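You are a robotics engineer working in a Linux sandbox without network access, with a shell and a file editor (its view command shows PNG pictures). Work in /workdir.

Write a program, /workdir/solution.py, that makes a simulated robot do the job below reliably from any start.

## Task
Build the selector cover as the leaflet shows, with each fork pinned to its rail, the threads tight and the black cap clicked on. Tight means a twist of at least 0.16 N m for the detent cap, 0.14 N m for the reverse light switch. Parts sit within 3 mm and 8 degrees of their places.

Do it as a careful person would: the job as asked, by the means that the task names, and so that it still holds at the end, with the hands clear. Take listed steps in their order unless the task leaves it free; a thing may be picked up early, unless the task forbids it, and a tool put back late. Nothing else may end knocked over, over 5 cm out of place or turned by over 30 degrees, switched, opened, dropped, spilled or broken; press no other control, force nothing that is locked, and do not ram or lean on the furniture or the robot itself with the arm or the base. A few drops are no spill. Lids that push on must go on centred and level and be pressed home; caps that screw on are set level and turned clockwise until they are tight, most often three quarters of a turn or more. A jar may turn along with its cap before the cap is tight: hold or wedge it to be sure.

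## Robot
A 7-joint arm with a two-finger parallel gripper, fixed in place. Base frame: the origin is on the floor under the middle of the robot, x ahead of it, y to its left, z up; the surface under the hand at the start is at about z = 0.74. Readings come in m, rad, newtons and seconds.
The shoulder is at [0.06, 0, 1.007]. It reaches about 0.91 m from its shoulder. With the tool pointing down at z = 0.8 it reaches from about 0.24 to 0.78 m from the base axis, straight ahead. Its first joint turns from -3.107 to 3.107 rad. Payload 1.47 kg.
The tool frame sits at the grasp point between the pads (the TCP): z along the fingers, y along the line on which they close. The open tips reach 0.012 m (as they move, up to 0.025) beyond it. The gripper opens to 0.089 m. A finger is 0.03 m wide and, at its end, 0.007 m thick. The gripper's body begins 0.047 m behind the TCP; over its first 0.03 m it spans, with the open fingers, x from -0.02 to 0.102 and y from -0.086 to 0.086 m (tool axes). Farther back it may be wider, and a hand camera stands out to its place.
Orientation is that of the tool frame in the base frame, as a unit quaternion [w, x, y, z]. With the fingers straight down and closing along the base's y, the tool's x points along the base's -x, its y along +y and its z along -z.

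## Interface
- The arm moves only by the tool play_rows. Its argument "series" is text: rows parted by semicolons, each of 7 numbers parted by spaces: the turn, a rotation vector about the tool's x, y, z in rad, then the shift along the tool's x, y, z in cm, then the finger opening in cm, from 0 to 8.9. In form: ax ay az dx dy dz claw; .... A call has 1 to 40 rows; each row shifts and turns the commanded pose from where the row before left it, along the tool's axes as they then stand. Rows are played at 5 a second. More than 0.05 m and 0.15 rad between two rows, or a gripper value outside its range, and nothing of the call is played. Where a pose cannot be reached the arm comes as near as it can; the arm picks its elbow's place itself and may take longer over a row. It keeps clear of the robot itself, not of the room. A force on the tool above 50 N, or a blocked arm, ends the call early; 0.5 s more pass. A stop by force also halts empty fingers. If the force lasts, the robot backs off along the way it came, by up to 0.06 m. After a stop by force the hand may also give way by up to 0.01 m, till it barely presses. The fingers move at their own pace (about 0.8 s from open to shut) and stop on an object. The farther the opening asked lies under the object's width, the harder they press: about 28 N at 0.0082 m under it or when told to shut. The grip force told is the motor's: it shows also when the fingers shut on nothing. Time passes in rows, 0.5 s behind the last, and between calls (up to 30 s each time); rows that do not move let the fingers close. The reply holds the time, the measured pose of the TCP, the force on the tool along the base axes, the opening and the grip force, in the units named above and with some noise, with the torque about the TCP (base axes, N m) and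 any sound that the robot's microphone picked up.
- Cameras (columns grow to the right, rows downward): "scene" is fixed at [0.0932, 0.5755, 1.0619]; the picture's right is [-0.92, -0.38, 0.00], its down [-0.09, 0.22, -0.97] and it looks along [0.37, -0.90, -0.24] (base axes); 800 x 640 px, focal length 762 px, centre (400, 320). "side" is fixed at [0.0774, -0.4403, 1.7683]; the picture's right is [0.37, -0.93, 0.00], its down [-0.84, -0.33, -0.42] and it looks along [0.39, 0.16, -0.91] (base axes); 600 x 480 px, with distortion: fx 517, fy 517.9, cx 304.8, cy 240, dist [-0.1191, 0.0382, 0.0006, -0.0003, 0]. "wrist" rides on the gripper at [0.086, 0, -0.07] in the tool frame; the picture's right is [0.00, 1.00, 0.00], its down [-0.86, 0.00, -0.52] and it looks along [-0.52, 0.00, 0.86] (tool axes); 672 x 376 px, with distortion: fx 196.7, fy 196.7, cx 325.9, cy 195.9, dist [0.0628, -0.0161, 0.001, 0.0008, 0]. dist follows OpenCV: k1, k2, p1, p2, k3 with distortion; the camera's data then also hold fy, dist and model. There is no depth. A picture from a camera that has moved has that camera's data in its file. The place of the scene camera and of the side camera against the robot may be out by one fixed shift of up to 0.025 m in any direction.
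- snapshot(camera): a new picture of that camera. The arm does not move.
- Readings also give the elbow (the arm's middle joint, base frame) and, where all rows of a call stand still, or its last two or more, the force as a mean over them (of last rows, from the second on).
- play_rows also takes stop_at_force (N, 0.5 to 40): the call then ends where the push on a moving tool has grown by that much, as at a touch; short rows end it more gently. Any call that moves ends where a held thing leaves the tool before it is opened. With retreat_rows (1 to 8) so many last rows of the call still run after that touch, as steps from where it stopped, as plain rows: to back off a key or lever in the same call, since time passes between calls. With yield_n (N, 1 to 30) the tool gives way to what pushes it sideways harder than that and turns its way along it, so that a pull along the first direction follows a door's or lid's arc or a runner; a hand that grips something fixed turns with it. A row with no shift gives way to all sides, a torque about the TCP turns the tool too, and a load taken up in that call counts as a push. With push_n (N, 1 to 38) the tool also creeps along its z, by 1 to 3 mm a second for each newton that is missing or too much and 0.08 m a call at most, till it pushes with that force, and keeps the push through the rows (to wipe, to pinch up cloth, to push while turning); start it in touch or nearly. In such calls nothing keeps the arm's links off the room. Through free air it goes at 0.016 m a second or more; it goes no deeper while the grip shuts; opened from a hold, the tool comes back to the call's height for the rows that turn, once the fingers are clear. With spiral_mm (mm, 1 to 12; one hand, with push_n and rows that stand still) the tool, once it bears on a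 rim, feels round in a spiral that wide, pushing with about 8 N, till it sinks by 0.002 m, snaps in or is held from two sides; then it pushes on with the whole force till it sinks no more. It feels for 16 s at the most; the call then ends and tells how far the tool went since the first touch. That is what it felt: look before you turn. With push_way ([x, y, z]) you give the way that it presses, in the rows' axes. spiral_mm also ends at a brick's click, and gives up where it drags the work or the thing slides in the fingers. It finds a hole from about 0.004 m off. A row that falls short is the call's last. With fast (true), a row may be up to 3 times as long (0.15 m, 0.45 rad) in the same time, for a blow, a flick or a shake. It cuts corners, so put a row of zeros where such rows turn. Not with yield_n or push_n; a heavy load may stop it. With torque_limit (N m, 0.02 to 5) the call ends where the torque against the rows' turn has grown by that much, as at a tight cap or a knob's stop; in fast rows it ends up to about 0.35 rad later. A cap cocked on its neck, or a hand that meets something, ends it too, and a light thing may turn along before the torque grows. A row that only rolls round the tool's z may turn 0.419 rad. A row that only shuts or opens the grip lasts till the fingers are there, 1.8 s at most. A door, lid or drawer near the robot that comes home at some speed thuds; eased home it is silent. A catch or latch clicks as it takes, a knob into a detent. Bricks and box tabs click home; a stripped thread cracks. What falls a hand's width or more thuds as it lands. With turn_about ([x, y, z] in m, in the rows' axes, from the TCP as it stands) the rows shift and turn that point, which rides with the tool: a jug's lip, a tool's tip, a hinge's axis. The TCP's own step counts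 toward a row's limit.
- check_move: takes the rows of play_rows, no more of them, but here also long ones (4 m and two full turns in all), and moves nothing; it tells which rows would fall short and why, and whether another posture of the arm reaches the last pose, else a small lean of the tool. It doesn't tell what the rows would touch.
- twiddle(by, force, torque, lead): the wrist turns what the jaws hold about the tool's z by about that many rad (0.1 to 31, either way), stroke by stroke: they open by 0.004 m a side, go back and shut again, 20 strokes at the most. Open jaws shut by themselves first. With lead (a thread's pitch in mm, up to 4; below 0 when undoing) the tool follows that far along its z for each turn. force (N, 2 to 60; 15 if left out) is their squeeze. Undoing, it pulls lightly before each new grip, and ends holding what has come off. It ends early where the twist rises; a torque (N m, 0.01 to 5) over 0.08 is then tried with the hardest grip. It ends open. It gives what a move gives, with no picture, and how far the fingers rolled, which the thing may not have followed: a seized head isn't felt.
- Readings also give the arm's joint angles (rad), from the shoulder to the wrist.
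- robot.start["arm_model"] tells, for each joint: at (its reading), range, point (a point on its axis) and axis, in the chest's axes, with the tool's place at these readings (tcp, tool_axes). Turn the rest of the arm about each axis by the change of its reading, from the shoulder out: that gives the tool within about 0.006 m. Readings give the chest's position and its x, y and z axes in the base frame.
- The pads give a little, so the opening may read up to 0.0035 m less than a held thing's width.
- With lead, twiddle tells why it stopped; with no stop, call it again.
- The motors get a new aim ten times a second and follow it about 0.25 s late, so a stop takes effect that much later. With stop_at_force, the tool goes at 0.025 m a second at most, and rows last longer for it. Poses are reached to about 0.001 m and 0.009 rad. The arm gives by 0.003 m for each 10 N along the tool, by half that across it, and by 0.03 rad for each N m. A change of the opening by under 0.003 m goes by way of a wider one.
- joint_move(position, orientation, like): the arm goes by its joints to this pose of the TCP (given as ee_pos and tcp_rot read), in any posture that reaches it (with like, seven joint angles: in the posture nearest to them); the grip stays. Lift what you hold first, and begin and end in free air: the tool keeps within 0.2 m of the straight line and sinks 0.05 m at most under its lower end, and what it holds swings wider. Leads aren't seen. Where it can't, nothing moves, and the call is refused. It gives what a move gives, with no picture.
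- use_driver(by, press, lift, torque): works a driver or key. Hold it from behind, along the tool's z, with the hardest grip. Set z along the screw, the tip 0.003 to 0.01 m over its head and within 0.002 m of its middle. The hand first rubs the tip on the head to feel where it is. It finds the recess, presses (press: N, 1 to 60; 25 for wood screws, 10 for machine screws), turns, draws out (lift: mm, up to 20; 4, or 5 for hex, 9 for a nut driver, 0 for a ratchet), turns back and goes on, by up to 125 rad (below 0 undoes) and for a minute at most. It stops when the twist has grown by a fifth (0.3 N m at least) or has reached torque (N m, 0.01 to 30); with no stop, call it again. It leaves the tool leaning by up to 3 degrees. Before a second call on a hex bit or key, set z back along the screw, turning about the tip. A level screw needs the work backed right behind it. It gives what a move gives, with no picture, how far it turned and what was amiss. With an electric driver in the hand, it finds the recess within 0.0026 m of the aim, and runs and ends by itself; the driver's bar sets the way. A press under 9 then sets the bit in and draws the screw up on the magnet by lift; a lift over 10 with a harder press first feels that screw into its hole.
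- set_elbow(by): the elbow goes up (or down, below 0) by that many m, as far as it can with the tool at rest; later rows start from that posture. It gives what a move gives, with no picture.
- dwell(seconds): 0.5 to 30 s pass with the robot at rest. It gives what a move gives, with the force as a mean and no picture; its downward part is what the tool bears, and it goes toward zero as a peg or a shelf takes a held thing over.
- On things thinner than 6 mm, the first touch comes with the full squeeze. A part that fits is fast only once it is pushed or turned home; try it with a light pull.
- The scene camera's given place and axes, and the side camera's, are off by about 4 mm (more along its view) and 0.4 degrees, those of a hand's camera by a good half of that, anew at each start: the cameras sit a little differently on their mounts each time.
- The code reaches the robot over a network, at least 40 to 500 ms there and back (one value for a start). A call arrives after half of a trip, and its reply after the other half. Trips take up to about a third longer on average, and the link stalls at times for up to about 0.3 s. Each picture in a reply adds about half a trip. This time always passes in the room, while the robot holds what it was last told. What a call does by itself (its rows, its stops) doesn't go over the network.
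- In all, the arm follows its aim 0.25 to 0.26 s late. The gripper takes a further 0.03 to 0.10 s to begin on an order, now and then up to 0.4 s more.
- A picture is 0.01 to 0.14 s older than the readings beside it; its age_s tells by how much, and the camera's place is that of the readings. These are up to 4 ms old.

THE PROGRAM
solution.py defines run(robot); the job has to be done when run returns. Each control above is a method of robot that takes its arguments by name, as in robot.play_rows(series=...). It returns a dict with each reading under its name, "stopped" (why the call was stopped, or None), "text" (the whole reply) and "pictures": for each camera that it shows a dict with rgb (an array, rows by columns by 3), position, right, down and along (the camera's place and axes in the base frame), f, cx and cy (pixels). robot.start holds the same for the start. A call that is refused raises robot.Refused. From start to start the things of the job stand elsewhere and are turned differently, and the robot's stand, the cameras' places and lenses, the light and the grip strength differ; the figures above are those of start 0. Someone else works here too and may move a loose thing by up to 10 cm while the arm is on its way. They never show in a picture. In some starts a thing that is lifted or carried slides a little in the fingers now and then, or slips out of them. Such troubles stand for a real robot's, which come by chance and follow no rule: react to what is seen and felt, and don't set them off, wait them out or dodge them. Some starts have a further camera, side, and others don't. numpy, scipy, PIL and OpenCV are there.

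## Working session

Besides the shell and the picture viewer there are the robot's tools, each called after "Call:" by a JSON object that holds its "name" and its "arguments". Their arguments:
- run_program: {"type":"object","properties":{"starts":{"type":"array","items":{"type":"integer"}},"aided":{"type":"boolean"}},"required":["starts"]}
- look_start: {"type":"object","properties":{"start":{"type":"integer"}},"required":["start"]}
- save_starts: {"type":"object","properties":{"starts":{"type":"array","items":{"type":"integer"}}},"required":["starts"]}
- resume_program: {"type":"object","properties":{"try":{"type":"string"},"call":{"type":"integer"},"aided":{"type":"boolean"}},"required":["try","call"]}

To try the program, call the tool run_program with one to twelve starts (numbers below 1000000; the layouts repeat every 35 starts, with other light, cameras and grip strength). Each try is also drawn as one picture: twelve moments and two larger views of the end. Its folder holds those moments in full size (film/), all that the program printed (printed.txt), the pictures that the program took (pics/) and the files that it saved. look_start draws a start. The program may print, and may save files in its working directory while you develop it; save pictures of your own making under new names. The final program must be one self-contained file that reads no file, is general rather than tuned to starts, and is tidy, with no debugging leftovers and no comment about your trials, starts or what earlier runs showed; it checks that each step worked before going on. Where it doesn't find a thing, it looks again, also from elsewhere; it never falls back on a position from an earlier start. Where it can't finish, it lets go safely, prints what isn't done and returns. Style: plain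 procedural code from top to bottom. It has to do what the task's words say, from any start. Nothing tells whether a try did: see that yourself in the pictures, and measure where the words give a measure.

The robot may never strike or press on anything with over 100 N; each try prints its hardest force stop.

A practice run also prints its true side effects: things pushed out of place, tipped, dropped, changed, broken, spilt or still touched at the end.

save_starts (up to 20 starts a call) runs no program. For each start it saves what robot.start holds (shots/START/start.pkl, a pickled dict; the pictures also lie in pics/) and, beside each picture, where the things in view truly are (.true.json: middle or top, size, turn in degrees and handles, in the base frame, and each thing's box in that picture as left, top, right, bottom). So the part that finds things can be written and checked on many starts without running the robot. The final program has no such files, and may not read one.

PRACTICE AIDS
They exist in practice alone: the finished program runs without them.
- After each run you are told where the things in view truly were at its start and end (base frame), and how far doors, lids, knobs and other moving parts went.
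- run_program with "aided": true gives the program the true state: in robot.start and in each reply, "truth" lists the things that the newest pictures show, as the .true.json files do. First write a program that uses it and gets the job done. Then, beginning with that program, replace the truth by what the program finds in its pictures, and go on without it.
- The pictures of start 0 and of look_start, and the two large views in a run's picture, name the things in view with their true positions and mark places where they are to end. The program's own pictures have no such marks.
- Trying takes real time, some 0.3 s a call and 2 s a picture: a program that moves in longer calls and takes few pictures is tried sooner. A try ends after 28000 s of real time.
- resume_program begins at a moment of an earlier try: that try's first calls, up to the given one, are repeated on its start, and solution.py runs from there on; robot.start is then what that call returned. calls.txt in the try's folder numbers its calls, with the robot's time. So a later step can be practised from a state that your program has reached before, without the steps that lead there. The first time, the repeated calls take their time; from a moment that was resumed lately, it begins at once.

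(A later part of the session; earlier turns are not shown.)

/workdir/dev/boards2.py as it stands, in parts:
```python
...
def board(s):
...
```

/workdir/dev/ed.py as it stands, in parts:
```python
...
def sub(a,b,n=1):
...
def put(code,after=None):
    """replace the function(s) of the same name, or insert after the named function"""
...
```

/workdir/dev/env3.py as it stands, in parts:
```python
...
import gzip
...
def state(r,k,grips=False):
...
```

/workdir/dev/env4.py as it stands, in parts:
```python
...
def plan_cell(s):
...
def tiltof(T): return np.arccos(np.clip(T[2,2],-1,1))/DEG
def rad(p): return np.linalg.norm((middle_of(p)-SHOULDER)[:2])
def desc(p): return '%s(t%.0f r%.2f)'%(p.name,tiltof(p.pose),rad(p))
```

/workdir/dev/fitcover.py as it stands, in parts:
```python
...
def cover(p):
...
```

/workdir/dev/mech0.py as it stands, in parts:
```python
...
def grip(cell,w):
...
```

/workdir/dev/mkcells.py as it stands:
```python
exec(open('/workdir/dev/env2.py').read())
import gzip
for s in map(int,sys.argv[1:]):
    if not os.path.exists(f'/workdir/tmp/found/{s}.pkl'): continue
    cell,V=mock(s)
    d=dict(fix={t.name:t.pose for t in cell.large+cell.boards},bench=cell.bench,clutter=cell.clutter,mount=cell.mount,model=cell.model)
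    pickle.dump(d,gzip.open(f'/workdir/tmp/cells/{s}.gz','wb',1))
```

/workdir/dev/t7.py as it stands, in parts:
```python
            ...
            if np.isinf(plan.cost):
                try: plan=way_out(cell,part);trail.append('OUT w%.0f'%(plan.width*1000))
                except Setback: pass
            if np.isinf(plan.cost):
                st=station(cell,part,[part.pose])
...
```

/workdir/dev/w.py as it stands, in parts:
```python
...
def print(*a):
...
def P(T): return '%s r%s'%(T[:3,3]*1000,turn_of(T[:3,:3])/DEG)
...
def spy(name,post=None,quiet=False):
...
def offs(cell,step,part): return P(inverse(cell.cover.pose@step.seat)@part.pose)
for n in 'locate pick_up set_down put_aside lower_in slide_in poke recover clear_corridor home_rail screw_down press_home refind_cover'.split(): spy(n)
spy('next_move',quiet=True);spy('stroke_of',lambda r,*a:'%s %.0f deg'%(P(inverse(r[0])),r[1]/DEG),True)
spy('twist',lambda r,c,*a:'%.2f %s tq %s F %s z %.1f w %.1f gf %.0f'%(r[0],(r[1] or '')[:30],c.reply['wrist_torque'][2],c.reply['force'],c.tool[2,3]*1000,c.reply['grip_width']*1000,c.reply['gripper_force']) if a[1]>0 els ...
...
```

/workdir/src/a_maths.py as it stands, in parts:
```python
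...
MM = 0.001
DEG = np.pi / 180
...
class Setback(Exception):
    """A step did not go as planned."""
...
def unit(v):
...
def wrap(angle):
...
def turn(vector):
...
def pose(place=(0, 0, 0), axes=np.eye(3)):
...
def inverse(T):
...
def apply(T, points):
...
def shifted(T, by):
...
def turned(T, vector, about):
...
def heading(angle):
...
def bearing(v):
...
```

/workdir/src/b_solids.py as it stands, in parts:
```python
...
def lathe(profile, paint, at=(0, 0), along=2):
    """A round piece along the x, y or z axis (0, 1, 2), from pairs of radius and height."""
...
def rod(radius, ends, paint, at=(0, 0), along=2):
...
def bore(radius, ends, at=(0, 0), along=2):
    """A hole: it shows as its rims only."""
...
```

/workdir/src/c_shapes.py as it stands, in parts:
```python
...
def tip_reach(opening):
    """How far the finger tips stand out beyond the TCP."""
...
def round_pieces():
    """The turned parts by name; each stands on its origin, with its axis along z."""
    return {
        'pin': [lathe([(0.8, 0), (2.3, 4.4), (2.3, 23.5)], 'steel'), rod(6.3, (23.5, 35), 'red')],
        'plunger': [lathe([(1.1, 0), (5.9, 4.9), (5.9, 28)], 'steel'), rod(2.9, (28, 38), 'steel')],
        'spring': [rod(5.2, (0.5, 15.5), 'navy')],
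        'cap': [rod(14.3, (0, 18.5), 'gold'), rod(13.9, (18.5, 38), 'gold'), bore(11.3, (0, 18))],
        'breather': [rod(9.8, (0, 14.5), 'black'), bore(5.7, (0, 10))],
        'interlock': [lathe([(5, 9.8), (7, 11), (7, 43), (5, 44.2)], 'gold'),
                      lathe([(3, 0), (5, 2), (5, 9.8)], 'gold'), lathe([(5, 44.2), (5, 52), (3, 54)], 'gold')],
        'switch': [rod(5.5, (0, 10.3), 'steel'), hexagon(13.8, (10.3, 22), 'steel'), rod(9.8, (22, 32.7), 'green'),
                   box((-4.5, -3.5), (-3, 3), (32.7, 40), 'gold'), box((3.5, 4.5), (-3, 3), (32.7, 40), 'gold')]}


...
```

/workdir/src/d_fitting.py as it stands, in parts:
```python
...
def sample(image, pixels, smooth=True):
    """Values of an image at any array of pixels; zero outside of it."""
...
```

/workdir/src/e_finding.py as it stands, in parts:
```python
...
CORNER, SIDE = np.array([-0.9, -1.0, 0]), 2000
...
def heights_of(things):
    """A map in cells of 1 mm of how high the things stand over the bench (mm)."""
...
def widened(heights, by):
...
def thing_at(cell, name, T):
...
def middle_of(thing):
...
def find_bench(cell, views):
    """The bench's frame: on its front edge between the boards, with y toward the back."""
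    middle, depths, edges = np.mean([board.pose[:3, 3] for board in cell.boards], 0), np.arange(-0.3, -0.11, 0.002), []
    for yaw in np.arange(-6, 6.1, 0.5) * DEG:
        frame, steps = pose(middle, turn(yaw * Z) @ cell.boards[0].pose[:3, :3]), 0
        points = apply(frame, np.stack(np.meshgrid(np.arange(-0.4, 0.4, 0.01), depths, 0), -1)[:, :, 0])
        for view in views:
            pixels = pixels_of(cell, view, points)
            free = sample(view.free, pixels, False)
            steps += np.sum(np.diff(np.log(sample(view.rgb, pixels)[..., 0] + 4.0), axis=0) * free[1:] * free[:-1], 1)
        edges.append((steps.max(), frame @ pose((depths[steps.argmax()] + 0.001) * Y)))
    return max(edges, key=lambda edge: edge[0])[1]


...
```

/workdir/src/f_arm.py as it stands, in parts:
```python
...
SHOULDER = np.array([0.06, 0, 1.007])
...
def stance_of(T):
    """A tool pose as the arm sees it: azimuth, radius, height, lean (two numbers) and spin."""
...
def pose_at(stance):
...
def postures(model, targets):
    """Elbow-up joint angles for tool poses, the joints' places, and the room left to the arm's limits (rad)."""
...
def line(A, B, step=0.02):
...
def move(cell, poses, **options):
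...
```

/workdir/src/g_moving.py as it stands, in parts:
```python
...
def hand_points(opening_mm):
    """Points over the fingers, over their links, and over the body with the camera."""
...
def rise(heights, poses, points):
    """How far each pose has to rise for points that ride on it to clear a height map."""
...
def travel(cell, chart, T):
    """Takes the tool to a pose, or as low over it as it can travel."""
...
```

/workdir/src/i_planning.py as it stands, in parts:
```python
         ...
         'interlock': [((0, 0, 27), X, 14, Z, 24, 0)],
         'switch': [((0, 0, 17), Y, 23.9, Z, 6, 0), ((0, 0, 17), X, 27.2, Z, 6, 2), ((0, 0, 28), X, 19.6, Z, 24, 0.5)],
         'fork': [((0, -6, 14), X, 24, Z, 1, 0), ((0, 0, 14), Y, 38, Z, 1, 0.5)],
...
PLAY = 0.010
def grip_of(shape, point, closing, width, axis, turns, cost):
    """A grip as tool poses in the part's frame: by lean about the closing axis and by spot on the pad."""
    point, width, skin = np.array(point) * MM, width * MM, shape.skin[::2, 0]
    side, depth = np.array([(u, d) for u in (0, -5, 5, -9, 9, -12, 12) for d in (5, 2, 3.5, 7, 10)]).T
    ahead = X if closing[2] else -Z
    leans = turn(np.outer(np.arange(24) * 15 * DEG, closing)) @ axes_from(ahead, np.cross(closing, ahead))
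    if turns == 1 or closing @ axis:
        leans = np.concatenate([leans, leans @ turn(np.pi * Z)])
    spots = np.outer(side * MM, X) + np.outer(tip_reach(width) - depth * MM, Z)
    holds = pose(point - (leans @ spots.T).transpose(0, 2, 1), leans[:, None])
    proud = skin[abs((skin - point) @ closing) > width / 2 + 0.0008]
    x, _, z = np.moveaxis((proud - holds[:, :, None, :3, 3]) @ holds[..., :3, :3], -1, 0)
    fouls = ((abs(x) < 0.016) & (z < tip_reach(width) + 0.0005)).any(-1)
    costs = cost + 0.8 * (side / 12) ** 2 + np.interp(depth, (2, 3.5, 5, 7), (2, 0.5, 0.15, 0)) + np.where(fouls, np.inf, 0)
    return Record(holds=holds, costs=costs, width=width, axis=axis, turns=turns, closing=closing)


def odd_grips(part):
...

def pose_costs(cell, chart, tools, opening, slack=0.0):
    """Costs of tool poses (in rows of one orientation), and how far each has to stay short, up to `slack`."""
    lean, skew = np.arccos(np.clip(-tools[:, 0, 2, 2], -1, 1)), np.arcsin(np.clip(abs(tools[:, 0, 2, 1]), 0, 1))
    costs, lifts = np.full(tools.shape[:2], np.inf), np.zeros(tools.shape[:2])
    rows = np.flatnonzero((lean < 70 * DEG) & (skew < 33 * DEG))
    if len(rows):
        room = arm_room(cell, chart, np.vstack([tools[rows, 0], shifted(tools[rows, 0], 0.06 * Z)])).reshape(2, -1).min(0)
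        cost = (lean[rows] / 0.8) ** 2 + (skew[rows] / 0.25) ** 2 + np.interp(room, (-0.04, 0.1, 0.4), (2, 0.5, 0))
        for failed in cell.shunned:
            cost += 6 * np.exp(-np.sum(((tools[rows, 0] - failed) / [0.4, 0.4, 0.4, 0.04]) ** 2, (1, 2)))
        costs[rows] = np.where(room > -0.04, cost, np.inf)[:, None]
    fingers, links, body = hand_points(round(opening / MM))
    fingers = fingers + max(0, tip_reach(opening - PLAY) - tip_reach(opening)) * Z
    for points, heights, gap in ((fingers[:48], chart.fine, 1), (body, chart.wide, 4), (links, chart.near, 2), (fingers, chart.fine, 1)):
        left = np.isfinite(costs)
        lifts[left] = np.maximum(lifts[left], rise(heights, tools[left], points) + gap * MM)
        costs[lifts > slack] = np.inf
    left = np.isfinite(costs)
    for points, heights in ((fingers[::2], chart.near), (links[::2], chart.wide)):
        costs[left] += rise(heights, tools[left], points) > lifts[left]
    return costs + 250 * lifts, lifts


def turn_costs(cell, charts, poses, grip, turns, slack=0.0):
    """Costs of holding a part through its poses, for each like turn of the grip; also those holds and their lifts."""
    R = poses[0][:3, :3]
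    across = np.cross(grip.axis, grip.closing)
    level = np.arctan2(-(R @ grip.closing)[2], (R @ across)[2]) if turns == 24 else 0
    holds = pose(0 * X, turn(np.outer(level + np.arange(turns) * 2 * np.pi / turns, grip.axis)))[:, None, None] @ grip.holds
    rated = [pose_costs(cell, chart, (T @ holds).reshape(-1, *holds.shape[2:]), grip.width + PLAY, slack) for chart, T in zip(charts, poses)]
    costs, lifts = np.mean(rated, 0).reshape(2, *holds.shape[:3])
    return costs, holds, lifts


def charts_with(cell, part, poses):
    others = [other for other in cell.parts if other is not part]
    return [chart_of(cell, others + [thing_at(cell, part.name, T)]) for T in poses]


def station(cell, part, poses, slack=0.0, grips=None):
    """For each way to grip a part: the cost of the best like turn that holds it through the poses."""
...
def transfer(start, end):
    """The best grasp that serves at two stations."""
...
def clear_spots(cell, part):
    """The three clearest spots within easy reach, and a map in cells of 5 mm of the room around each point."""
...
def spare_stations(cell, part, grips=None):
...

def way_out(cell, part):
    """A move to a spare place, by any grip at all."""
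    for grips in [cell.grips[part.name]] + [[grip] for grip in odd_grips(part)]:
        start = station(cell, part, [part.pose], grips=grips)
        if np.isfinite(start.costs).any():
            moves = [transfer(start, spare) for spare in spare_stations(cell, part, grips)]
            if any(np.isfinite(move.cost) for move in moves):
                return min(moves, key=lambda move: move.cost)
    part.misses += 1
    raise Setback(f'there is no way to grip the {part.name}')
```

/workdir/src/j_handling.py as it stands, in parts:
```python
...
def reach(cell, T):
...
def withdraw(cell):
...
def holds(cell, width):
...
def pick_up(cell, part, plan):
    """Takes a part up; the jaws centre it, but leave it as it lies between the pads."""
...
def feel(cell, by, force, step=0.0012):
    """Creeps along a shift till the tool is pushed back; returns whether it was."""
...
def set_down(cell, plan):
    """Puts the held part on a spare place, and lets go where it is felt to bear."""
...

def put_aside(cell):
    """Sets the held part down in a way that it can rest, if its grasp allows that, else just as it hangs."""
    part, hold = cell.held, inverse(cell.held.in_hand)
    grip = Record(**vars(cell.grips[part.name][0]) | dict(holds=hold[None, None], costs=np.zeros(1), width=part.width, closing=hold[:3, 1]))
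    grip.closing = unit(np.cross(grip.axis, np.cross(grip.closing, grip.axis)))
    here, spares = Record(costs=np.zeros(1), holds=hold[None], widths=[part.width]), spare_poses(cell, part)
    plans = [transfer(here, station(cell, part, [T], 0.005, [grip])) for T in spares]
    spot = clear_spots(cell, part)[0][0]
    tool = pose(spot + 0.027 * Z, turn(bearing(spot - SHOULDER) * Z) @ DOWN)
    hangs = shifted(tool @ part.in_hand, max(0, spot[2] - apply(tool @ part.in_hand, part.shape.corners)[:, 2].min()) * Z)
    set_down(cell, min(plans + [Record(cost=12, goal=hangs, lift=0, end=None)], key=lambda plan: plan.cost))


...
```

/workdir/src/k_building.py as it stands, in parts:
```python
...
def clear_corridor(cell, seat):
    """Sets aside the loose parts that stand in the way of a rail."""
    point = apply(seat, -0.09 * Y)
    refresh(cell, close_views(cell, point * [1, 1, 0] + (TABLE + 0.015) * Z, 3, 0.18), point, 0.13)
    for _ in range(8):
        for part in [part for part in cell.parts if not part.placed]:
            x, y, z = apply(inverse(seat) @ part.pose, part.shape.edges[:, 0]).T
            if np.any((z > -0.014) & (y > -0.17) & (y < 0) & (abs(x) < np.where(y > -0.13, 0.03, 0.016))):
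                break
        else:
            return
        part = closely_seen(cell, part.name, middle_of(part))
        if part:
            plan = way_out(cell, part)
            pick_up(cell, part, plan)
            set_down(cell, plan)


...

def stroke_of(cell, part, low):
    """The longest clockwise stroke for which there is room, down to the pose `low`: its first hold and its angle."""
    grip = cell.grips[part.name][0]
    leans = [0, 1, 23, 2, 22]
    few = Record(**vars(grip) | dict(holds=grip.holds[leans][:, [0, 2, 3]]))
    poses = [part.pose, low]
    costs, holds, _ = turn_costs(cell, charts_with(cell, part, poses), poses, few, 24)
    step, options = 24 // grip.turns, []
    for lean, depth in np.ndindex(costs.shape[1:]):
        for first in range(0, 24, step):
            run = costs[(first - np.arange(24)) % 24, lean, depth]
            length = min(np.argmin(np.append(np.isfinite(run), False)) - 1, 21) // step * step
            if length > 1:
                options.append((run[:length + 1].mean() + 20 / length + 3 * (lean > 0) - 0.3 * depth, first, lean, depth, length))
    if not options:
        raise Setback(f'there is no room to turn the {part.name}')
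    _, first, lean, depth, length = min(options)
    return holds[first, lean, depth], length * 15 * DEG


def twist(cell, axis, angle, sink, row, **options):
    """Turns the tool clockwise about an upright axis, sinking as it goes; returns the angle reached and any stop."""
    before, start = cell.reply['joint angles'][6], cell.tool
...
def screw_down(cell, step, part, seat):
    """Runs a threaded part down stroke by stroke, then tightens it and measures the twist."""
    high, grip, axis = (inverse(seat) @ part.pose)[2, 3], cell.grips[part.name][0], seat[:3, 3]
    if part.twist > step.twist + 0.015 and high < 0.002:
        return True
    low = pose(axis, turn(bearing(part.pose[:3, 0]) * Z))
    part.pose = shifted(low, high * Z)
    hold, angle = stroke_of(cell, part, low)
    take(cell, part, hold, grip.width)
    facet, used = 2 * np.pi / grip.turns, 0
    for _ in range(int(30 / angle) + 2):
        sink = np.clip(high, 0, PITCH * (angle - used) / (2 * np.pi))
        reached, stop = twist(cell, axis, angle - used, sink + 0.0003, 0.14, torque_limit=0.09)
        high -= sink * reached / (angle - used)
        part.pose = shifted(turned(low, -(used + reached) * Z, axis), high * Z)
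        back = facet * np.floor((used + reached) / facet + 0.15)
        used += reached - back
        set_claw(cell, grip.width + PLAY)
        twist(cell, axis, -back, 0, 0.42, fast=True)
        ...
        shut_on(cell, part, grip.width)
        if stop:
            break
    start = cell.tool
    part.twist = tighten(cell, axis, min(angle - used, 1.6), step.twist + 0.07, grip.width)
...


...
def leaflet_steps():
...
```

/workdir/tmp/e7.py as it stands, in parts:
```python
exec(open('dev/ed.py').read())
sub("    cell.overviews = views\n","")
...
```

View /workdir/tmp/a.png

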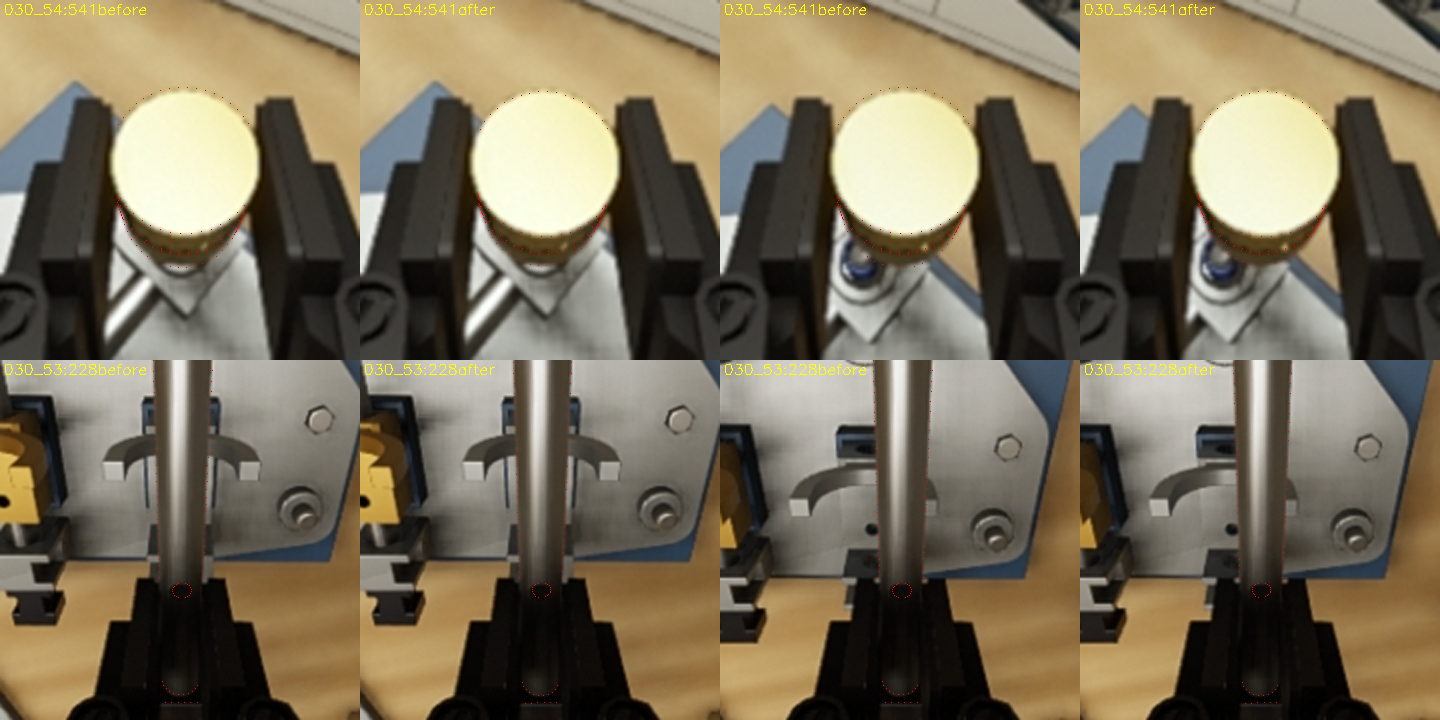

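```bash
cd /workdir && cat > tmp/e.py <<'EOF'
exec(open('dev/ed.py').read())
sub("'breather': [rod(9.8, (0, 14.5), 'black'), bore(5.7, (0, 10))],","'breather': [lathe([(9.7, 0), (9.7, 12.9), (8.5, 14.1)], 'black'), bore(5.7, (0, 10))],")
sub("""    middle, depths, edges = np.mean([board.pose[:3, 3] for board in cell.boards], 0), np.arange(-0.3, -0.11, 0.002), []
    for yaw in np.arange(-6, 6.1, 0.5) * DEG:
        frame, steps = pose(middle, turn(yaw * Z) @ cell.boards[0].pose[:3, :3]), 0
""","""    (left, right), depths, edges = [board.pose[:3, 3] for board in cell.boards], np.arange(-0.3, -0.12, 0.002), []
    for yaw in bearing(right - left) + np.arange(-8, 8.1, 0.5) * DEG:
        frame, steps = pose((left + right) / 2, turn(yaw * Z)), 0
""")
put('''
def chart_of(cell, parts, gripped=()):
    """Height maps of the fixtures and the parts, widened by 1, 3 and 8 mm; `bare` leaves out the gripped ones."""
    bare = widened(np.maximum(cell.clutter, heights_of(cell.boards + cell.large + parts)), 1)
    fine = np.maximum(bare, widened(heights_of(gripped), 1)) if gripped else bare
    near = widened(fine, 2)
    return Record(bare=bare, fine=fine, near=near, wide=widened(widened(near, 2), 3))
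''')
sub("return [chart_of(cell, others + [thing_at(cell, part.name, T)]) for T in poses]","return [chart_of(cell, others, [thing_at(cell, part.name, T)]) for T in poses]")
sub("""def pose_costs(cell, chart, tools, opening, slack=0.0):
    \"\"\"Costs of tool poses (in rows of one orientation), and how far each has to stay short, up to `slack`.\"\"\"""","""def pose_costs(cell, chart, tools, width, slack=0.0):
    \"\"\"Costs of tool poses (in rows of one orientation) for gripping a width, and how far each has to stay short, up to `slack`.\"\"\"""")
sub("""    fingers, links, body = hand_points(round(opening / MM))
    fingers = fingers + max(0, tip_reach(opening - PLAY) - tip_reach(opening)) * Z
    for points, heights, gap in ((fingers[:48], chart.fine, 1), (body, chart.wide, 4), (links, chart.near, 2), (fingers, chart.fine, 1)):
""","""    (fingers, links, body), shut = hand_points(round((width + PLAY * bool(width)) / MM)), hand_points(round(width / MM))[0]
    for points, heights, gap in ((fingers[:48], chart.fine, 1), (body, chart.wide, 4), (links, chart.near, 2),
                                 (fingers, chart.fine, 1), (shut, chart.bare, 0.9)):
""")
sub("(T @ holds).reshape(-1, *holds.shape[2:]), grip.width + PLAY, slack)","(T @ holds).reshape(-1, *holds.shape[2:]), grip.width, slack)")
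put('''
def way_out(cell, part):
    """A move to a spare place by any grip at all, or None."""
    for grips in [cell.grips[part.name]] + [[grip] for grip in odd_grips(part)]:
        start = station(cell, part, [part.pose], grips=grips)
        if np.isfinite(start.costs).any():
            moves = [transfer(start, spare) for spare in spare_stations(cell, part, grips)]
            if any(np.isfinite(move.cost) for move in moves):
                return min(moves, key=lambda move: move.cost)
    return None


def shove_of(cell, part):
    """Where the shut fingers can start to push a part toward easier reach and more room, and their shift from there."""
    chart, bare = charts_with(cell, part, [part.pose])[0], chart_of(cell, [other for other in cell.parts if other is not part])
    middle, clearance, options = middle_of(part), clear_spots(cell, part)[1], []
    tools = pose_at([(bearing(middle - SHOULDER), 0, 0, 0, -lean * DEG, spin * DEG) for lean in range(0, 61, 10) for spin in (0, 90, 180, 270)])
    tools[:, :2, 3] = (middle - tip_reach(0) * tools[:, :3, 2])[:, :2]
    tools[:, 2, 3] = apply(part.pose, part.shape.corners)[:, 2].min() + 0.003 - (tools[:, 2, :3] @ hand_points(0)[0].T).min(1)
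    core, backs = part.shape.skin[::3, 0] - 0.002 * part.shape.skin[::3, 1], np.arange(0.012, 0.06, 0.005)
    for way in heading(np.arange(0, 360, 15) * DEG):
        path, end = np.outer(np.linspace(-0.01, 0.05, 7), way), middle + 0.06 * way
        if apply(inverse(cell.bench), end)[1] > 0.06 and rise(bare.fine, shifted(part.pose, path[2:]), core).max() < 0.001:
            starts = shifted(tools[:, None], -np.outer(backs, way)).reshape(-1, 1, 4, 4)
            costs = pose_costs(cell, chart, starts, 0)[0].reshape(len(tools), -1) + 40 * backs
            costs += pose_costs(cell, bare, shifted(tools[:, None], path[:-1]), 0)[0].mean(1, keepdims=True)
            room = sample(clearance, (end - CORNER)[None, :2] / 0.005 - 0.5)[0]
            cost = costs.min() + 150 * max(abs(np.linalg.norm((end - SHOULDER)[:2]) - 0.48), 0.2) - 80 * min(room, 0.04)
            options.append((cost, starts[costs.argmin(), 0], (backs[costs.argmin() % len(backs)] + 0.04) * way))
    if not any(np.isfinite(cost) for cost, _, _ in options):
        raise Setback(f'there is no way to grip the {part.name}')
    return min(options, key=lambda option: option[0])[1:]
''',after='way_out')
put('''
def dislodge(cell, part):
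    """Moves a loose part to a spare place, or where it cannot be gripped, shoves it a little way."""
    plan = way_out(cell, part)
    if plan:
        pick_up(cell, part, plan)
        return set_down(cell, plan)
    cell.claw, part.misses = 0.0, part.misses + 1
    T, by = shove_of(cell, part)
    travel(cell, chart_of(cell, cell.parts), T)
    reach(cell, T)
    feel(cell, by, 6, 0.003)
    part.pose = shifted(part.pose, 0.05 * unit(by))
    move(cell, line(cell.aim, shifted(cell.aim, -0.004 * unit(by))))
    withdraw(cell)
''',after='put_aside')
sub("""            plan = way_out(cell, part)
            pick_up(cell, part, plan)
            set_down(cell, plan)
""","""            dislodge(cell, part)
""")
sub("""        plan = way_out(cell, part)
    pick_up""","""        return dislodge(cell, part)
    pick_up""")
sub("'locate pick_up set_down","'locate dislodge pick_up set_down")
EOF
python tmp/e.py; python - <<'EOF'
s=open('/workdir/dev/t7.py').read()
s=s.replace("""                try: plan=way_out(cell,part);trail.append('OUT w%.0f'%(plan.width*1000))
                except Setback: pass
""","""                out=way_out(cell,part)
                if out: plan=out;trail.append('OUT w%.0f'%(plan.width*1000))
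                else:
                    try:
                        T,by=shove_of(cell,part);trail.append('SHOVE lean %.0f dir %.0f len %.0f'%(180-tiltof(T),wrap(bearing(by)-bearing(middle_of(part)-SHOULDER))/DEG,np.linalg.norm(by)*1000));part.pose=shifted(part.pose,0.05*unit(by));continue
                    except Setback: pass
""")
open('/workdir/dev/t7.py','w').write(s)
EOF
python dev/t5.py 59 & python dev/t5.py 60; wait; python dev/mkcells.py 59 60; python dev/t7.py 59 & python dev/t7.py 60; wait
```

```text
59 22 t 22.2 left 23 low [('plunger', 0.5)] 
60 21 t 25.7 left 43 low [('switch', 0.5)] 
60 moves 16 t 34 | STROKE-FAIL switch
59 moves 17 t 53 | pin(t87 r0.77) 10.0[33>30] 6.0[60>30 l12] | cap(t92 r0.26) 5.4[13>15] 1.9[45>45]
```

```bash
cd /workdir && cat > tmp/q.py <<'EOF'
exec(open('/workdir/dev/env4.py').read())
cell=plan_cell(60);cell.parts=[]
for st in leaflet_steps()[:-1]:
    p=thing_at(cell,st.name,cell.cover.pose@st.seat);p.placed=True;cell.parts.append(p)
part=p;print(desc(part))
grip = cell.grips[part.name][0];leans = [0, 1, 23, 2, 22]
few = Record(**vars(grip) | dict(holds=grip.holds[leans][:, [0, 2, 3]]))
poses=[part.pose,part.pose];charts=charts_with(cell, part, poses)
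costs, holds, _ = turn_costs(cell, charts, poses, few, 24)
np.set_printoptions(precision=1,linewidth=250)
for l in range(5):
    print(leans[l],costs[:,l].min(1));print('   room',(100*postures(cell.model,part.pose@holds[:,l,0])[2]).round())
cell=state('030_60',3,True);cell.parts=[p for p in cell.parts if p.placed or p.name!='rail']
r=thing_at(cell,'rail',pose([0.835,-0.176,0.7498],turn(-5*DEG*Z)@turn(-1.5*DEG*X)@turn(np.pi/2*Y)));cell.parts.append(r)
print(middle_of(r),way_out(cell,r));t=time.time()
T,by=shove_of(cell,r);print(time.time()-t,'SHOVE lean %.0f dir %.0f len %.0f'%(180-tiltof(T),wrap(bearing(by)-bearing(middle_of(r)-SHOULDER))/DEG,np.linalg.norm(by)*1000),stance_of(T))
EOF
python tmp/q.py
```

```text
switch(t0 r0.72)
0 [inf inf inf inf inf inf inf inf inf inf inf inf inf inf inf inf inf inf inf inf inf inf inf inf]
   room [12. 12. 12. 12. 12. 12. 12. 12. 12. 12. 12. 12. 12. -7. -5. 12. 12. 12. 12. 12. 12. 12. 12. 12.]
1 [inf inf inf 1.1 1.1 0.1 0.1 0.6 inf inf inf inf inf inf inf inf inf inf inf inf 0.5 0.1 0.1 1.1]
   room [  78.   81.   81.   77.   71.   60.   45.   23. -100. -100. -100. -100. -100. -100. -100. -100. -100. -100. -100. -100.   25.   46.   61.   71.]
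23 [inf inf inf inf inf inf inf inf 0.5 0.1 0.1 1.1 inf inf inf inf inf inf inf inf inf inf inf inf]
   room [-100. -100. -100. -100. -100. -100. -100. -100.   25.   46.   61.   61.   30.   -3.   -1.   32.   64.   60.   45.   23. -100. -100. -100. -100.]
2 [inf inf inf inf inf inf inf inf inf inf inf inf inf inf inf inf inf inf inf inf inf inf inf inf]
   room [ 108.  113.  113.  107.   97.   81.   59.   20. -100. -100. -100. -100. -100. -100. -100. -100. -100. -100. -100. -100.   24.   61.   83.   98.]
22 [inf inf inf inf inf inf inf inf inf inf inf inf inf inf inf inf inf inf inf inf inf inf inf inf]
   room [-100. -100. -100. -100. -100. -100. -100. -100.   24.   61.   83.   92.   55.    6.   10.   58.   95.   81.   59.   20. -100. -100. -100. -100.]
[ 0.8 -0.1  0.7] None
1.5926473140716553 SHOVE lean 30 dir -171 len 72 [-0.2  0.8  0.8 -0.  -0.5 -0. ]
```

```bash
cd /workdir && cat > tmp/e.py <<'EOF'
exec(open('dev/ed.py').read())
sub("return Record(holds=holds, costs=costs, width=width, axis=axis, turns=turns, closing=closing)","return Record(holds=holds, costs=costs, width=width, axis=axis, turns=turns, closing=closing, point=point)")
sub("""    leans = [0, 1, 23, 2, 22]
    few = Record(**vars(grip) | dict(holds=grip.holds[leans][:, [0, 2, 3]]))
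""","""    leaning = [turned(grip.holds[0, [0, 2, 3]], lean * DEG * grip.closing, grip.point) for lean in (0, 4, -4, 8, -8, 15, -15, 28, -28)]
    few = Record(**vars(grip) | dict(holds=np.array(leaning)))
""")
EOF
python tmp/e.py; cat > dev/t9.py <<'EOF'
exec(open('/workdir/dev/env4.py').read())
for s in map(int,sys.argv[1:]):
    if not os.path.exists(f'/workdir/tmp/cells/{s}.gz'): continue
    cell=plan_cell(s);cell.parts=[];out=[]
    for st in leaflet_steps()[:-1]:
        p=thing_at(cell,st.name,cell.cover.pose@st.seat);p.placed=True;cell.parts.append(p)
        if st.thread:
            seat=p.pose;res=[]
            for ph in (0,10,20,30,40,50) if st.name=='switch' else (0,):
                low=seat@pose(0*X,turn(ph*DEG*Z));p.pose=shifted(low,st.thread*Z)
                try: h,a=stroke_of(cell,p,low);res.append('%.0f/%.0f'%(a/DEG,180-tiltof(h)))
                except Setback: res.append('FAIL')
            out.append('%s r%.2f %s'%(st.name,rad(p),' '.join(res)));p.pose=seat
    print(s,' | '.join(out),flush=True)
EOF
(python dev/t9.py $(seq 0 17) > tmp/p1.txt & python dev/t9.py $(seq 18 34) 59 60 > tmp/p2.txt; wait); cat tmp/p1.txt tmp/p2.txt
```

```text
0 cap r0.60 315/0 | cap r0.63 315/0 | switch r0.50 60/0 60/0 60/0 60/0 60/0 60/0
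1 cap r0.43 315/0 | cap r0.49 315/0 | switch r0.44 120/0 120/0 120/0 120/0 120/0 120/0
2 cap r0.69 315/0 | cap r0.70 315/0 | switch r0.60 60/0 60/0 60/0 60/0 60/0 60/0
3 cap r0.57 315/0 | cap r0.64 315/0 | switch r0.57 60/0 60/0 60/0 60/0 60/0 60/0
4 cap r0.70 315/0 | cap r0.71 165/15 | switch r0.60 120/0 120/0 120/0 120/0 120/0 120/0
5 cap r0.73 120/15 | cap r0.72 150/15 | switch r0.67 60/0 60/0 60/0 60/0 60/0 60/0
6 cap r0.55 315/0 | cap r0.58 315/0 | switch r0.45 60/0 60/0 60/0 60/0 60/0 60/0
7 cap r0.62 315/0 | cap r0.62 315/0 | switch r0.54 60/0 60/0 60/0 60/0 60/0 60/0
8 cap r0.59 315/0 | cap r0.61 315/0 | switch r0.50 60/0 60/0 60/0 60/0 60/0 60/0
9 cap r0.50 315/0 | cap r0.52 315/0 | switch r0.41 60/0 60/0 60/0 60/0 60/0 60/0
10 cap r0.62 315/0 | cap r0.61 315/0 | switch r0.55 60/0 60/0 60/0 60/0 60/0 60/0
11 cap r0.60 315/0 | cap r0.55 315/0 | switch r0.60 60/0 60/0 60/0 60/0 60/0 60/0
12 cap r0.57 315/0 | cap r0.51 315/0 | switch r0.60 60/0 60/0 60/0 60/0 60/0 60/0
13 cap r0.64 315/0 | cap r0.66 315/0 | switch r0.55 60/0 60/0 60/0 60/0 60/0 60/0
14 cap r0.62 315/0 | cap r0.55 315/0 | switch r0.67 120/0 120/0 120/0 120/0 120/0 120/0
15 cap r0.61 315/0 | cap r0.63 315/0 | switch r0.51 60/0 60/0 60/0 60/0 60/0 60/0
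16 cap r0.59 315/0 | cap r0.60 315/0 | switch r0.50 60/0 60/0 60/0 60/0 60/0 60/0
17 cap r0.47 315/0 | cap r0.54 315/0 | switch r0.42 60/0 60/0 60/0 60/0 60/0 60/0
18 cap r0.64 315/0 | cap r0.59 315/0 | switch r0.62 60/0 60/0 60/0 60/0 60/0 60/0
19 cap r0.66 315/0 | cap r0.67 315/0 | switch r0.56 60/0 60/0 60/0 60/0 60/0 60/0
20 cap r0.64 315/0 | cap r0.64 315/0 | switch r0.56 60/0 60/0 60/0 60/0 60/0 60/0
21 cap r0.58 315/0 | cap r0.65 315/0 | switch r0.50 60/0 60/0 60/0 60/0 60/0 60/0
22 cap r0.37 315/0 | cap r0.40 315/0 | switch r0.44 60/0 60/0 60/0 60/0 60/0 60/0
23 cap r0.44 315/0 | cap r0.38 315/0 | switch r0.47 60/0 60/0 60/0 60/0 60/0 60/0
26 cap r0.61 315/0 | cap r0.55 315/0 | switch r0.65 60/0 60/0 60/0 60/0 60/0 60/0
27 cap r0.59 315/0 | cap r0.61 315/0 | switch r0.50 60/0 60/0 60/0 60/0 60/0 60/0
28 cap r0.72 150/15 | cap r0.66 315/0 | switch r0.73 FAIL FAIL FAIL FAIL FAIL FAIL
29 cap r0.63 315/0 | cap r0.64 315/0 | switch r0.54 60/0 60/0 60/0 60/0 60/0 60/0
30 cap r0.58 315/0 | cap r0.53 315/0 | switch r0.60 60/0 60/0 60/0 60/0 60/0 60/0
31 cap r0.65 315/0 | cap r0.65 315/0 | switch r0.56 60/0 60/0 60/0 60/0 60/0 60/0
32 cap r0.69 315/0 | cap r0.71 315/0 | switch r0.60 120/0 120/0 120/0 120/0 120/0 120/0
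33 cap r0.53 315/0 | cap r0.54 315/0 | switch r0.62 60/0 60/0 60/0 60/0 60/0 60/0
34 cap r0.54 315/0 | cap r0.56 315/0 | switch r0.44 60/0 60/0 60/0 60/0 60/0 60/0
59 cap r0.37 315/0 | cap r0.43 315/0 | switch r0.37 120/0 120/0 120/0 120/0 120/0 120/0
60 cap r0.68 315/0 | cap r0.61 315/0 | switch r0.72 FAIL FAIL FAIL FAIL FAIL FAIL
```

```bash
cd /workdir && cat > tmp/e.py <<'EOF'
exec(open('dev/ed.py').read())
sub("closing=closing, point=point)","closing=closing)")
put('''
def stroke_of(cell, part, low):
    """The best clockwise stroke for which there is room, down to the pose `low`: its grip, its first hold and its angle.

    A stroke is a whole number of facets long, unless the part is snug already.
    """
    poses, picks, options = [part.pose, low], np.ix_([0, 1, 23, 2, 22], range(4)), []
    charts = charts_with(cell, part, poses)
    for rank, grip in enumerate(cell.grips[part.name][:2]):
        costs, holds, _ = turn_costs(cell, charts, poses, Record(**vars(grip) | dict(holds=grip.holds[picks])), 24)
        costs, step = costs + 2 * grip.costs[picks], 24 // grip.turns
        for first, lean, depth in np.argwhere(np.isfinite(costs[::step])) * [step, 1, 1]:
            run = costs[(first - np.arange(24)) % 24, lean, depth]
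            length = min(np.argmin(np.append(np.isfinite(run), False)) - 1, 21)
            length = length // step * step or length * (part.twist > 0.05)
            if length:
                cost = run[:length + 1].mean() + 20 / length + 3 * (lean > 0) + 30 * rank
                options.append((cost, grip, holds[first, lean, depth], length * 15 * DEG))
    if not options:
        raise Setback(f'there is no room to turn the {part.name}')
    return min(options, key=lambda option: option[0])[1:]
''')
sub("""((0, 0, 17), X, 27.2, Z, 6, 2), ((0, 0, 28), X, 19.6, Z, 24, 0.5)],""","""((0, 0, 28), X, 19.6, Z, 24, 0.5), ((0, 0, 17), X, 27.2, Z, 6, 2)],""")
sub("""    high, grip, axis = (inverse(seat) @ part.pose)[2, 3], cell.grips[part.name][0], seat[:3, 3]""","""    high, axis = (inverse(seat) @ part.pose)[2, 3], seat[:3, 3]""")
sub("    hold, angle = stroke_of(cell, part, low)","    grip, hold, angle = stroke_of(cell, part, low)")
sub("""        if stop:
            break
    start = cell.tool""","""        if stop or used > angle - 0.1:
            break
    start = cell.tool""")
sub("spy('stroke_of',lambda r,*a:'%s %.0f deg'%(P(inverse(r[0])),r[1]/DEG),True)","spy('stroke_of',lambda r,*a:'w%.0f %s %.0f deg'%(r[0].width*1000,P(inverse(r[1])),r[2]/DEG),True)")
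EOF
python tmp/e.py; sed -i 's/h,a=stroke_of/g,h,a=stroke_of/' dev/t7.py dev/t9.py; sed -i "s|res.append('%.0f/%.0f'%(a/DEG,180-tiltof(h)))|res.append('%.0f/%.0f/w%.0f'%(a/DEG,180-tiltof(h),g.width*1000))|; s|for ph in (0,10,20,30,40,50) if|for ph in (0,5,10,15,20,25,30,35,40,45,50,55) if|; s|p.pose=shifted(low,st.thread\*Z)|p.twist=0.1*(ph>0);p.pose=shifted(low,st.thread*Z*(ph==0))|" dev/t9.py; python dev/t9.py 28 5 & python dev/t9.py 60 0; wait
```

```text
28 cap r0.72 150/15/w29 | cap r0.66 315/0/w29 | switch r0.73 75/15/w20 45/15/w24 45/15/w24 45/15/w24 45/15/w24 45/15/w24 45/15/w24 45/15/w24 45/15/w24 45/15/w24 45/15/w24 45/15/w24
60 cap r0.68 315/0/w29 | cap r0.61 315/0/w29 | switch r0.72 60/15/w24 60/15/w24 60/15/w24 60/15/w24 60/15/w24 60/15/w24 60/15/w24 60/15/w24 60/15/w24 60/15/w24 60/15/w24 60/15/w24
5 cap r0.73 120/15/w29 | cap r0.72 150/15/w29 | switch r0.67 60/0/w24 60/0/w24 60/0/w24 60/0/w24 60/0/w24 60/0/w24 60/0/w24 60/0/w24 60/0/w24 60/0/w24 60/0/w24 60/0/w24
0 cap r0.60 315/0/w29 | cap r0.63 315/0/w29 | switch r0.50 60/0/w24 60/0/w24 60/0/w24 60/0/w24 60/0/w24 60/0/w24 60/0/w24 60/0/w24 60/0/w24 60/0/w24 60/0/w24 60/0/w24
```

```bash
cd /workdir && sed -i "s|low=seat@pose(0\*X,turn(ph\*DEG\*Z))|low=pose(seat[:3,3],turn(ph*DEG*Z))|" dev/t9.py; python dev/t9.py 28 5 14 & python dev/t9.py 60 0 26; wait
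```

```text
28 cap r0.72 150/15/w29 | cap r0.66 315/0/w29 | switch r0.73 75/15/w20 45/15/w24 75/15/w20 60/15/w24 60/15/w24 15/15/w24 30/15/w24 30/15/w24 30/15/w24 45/15/w24 30/15/w24 45/15/w24
60 cap r0.68 315/0/w29 | cap r0.61 315/0/w29 | switch r0.72 60/15/w24 60/15/w20 45/15/w24 60/15/w24 15/15/w24 30/15/w24 30/15/w24 30/15/w24 45/15/w24 45/15/w24 45/15/w24 60/15/w24
5 cap r0.73 135/15/w29 | cap r0.72 150/15/w29 | switch r0.67 120/0/w24 120/0/w24 60/0/w24 60/0/w24 60/0/w24 60/0/w24 60/0/w24 60/0/w24 60/0/w24 60/0/w24 60/0/w24 60/0/w24
0 cap r0.60 315/0/w29 | cap r0.63 315/0/w29 | switch r0.50 60/0/w24 60/0/w24 60/0/w24 120/0/w24 120/0/w24 60/0/w24 60/0/w24 60/0/w24 60/0/w24 60/0/w24 60/0/w24 60/0/w24
14 cap r0.62 315/0/w29 | cap r0.55 315/0/w29 | switch r0.67 60/0/w24 60/0/w24 60/0/w24 60/0/w24 60/0/w24 60/0/w24 60/0/w24 60/0/w24 60/0/w24 120/0/w24 60/0/w24 60/0/w24
26 cap r0.61 315/0/w29 | cap r0.55 315/0/w29 | switch r0.65 60/0/w24 60/0/w24 60/0/w24 60/0/w24 60/0/w24 60/0/w24 60/0/w24 120/0/w24 120/0/w24 60/0/w24 60/0/w24 60/0/w24
```

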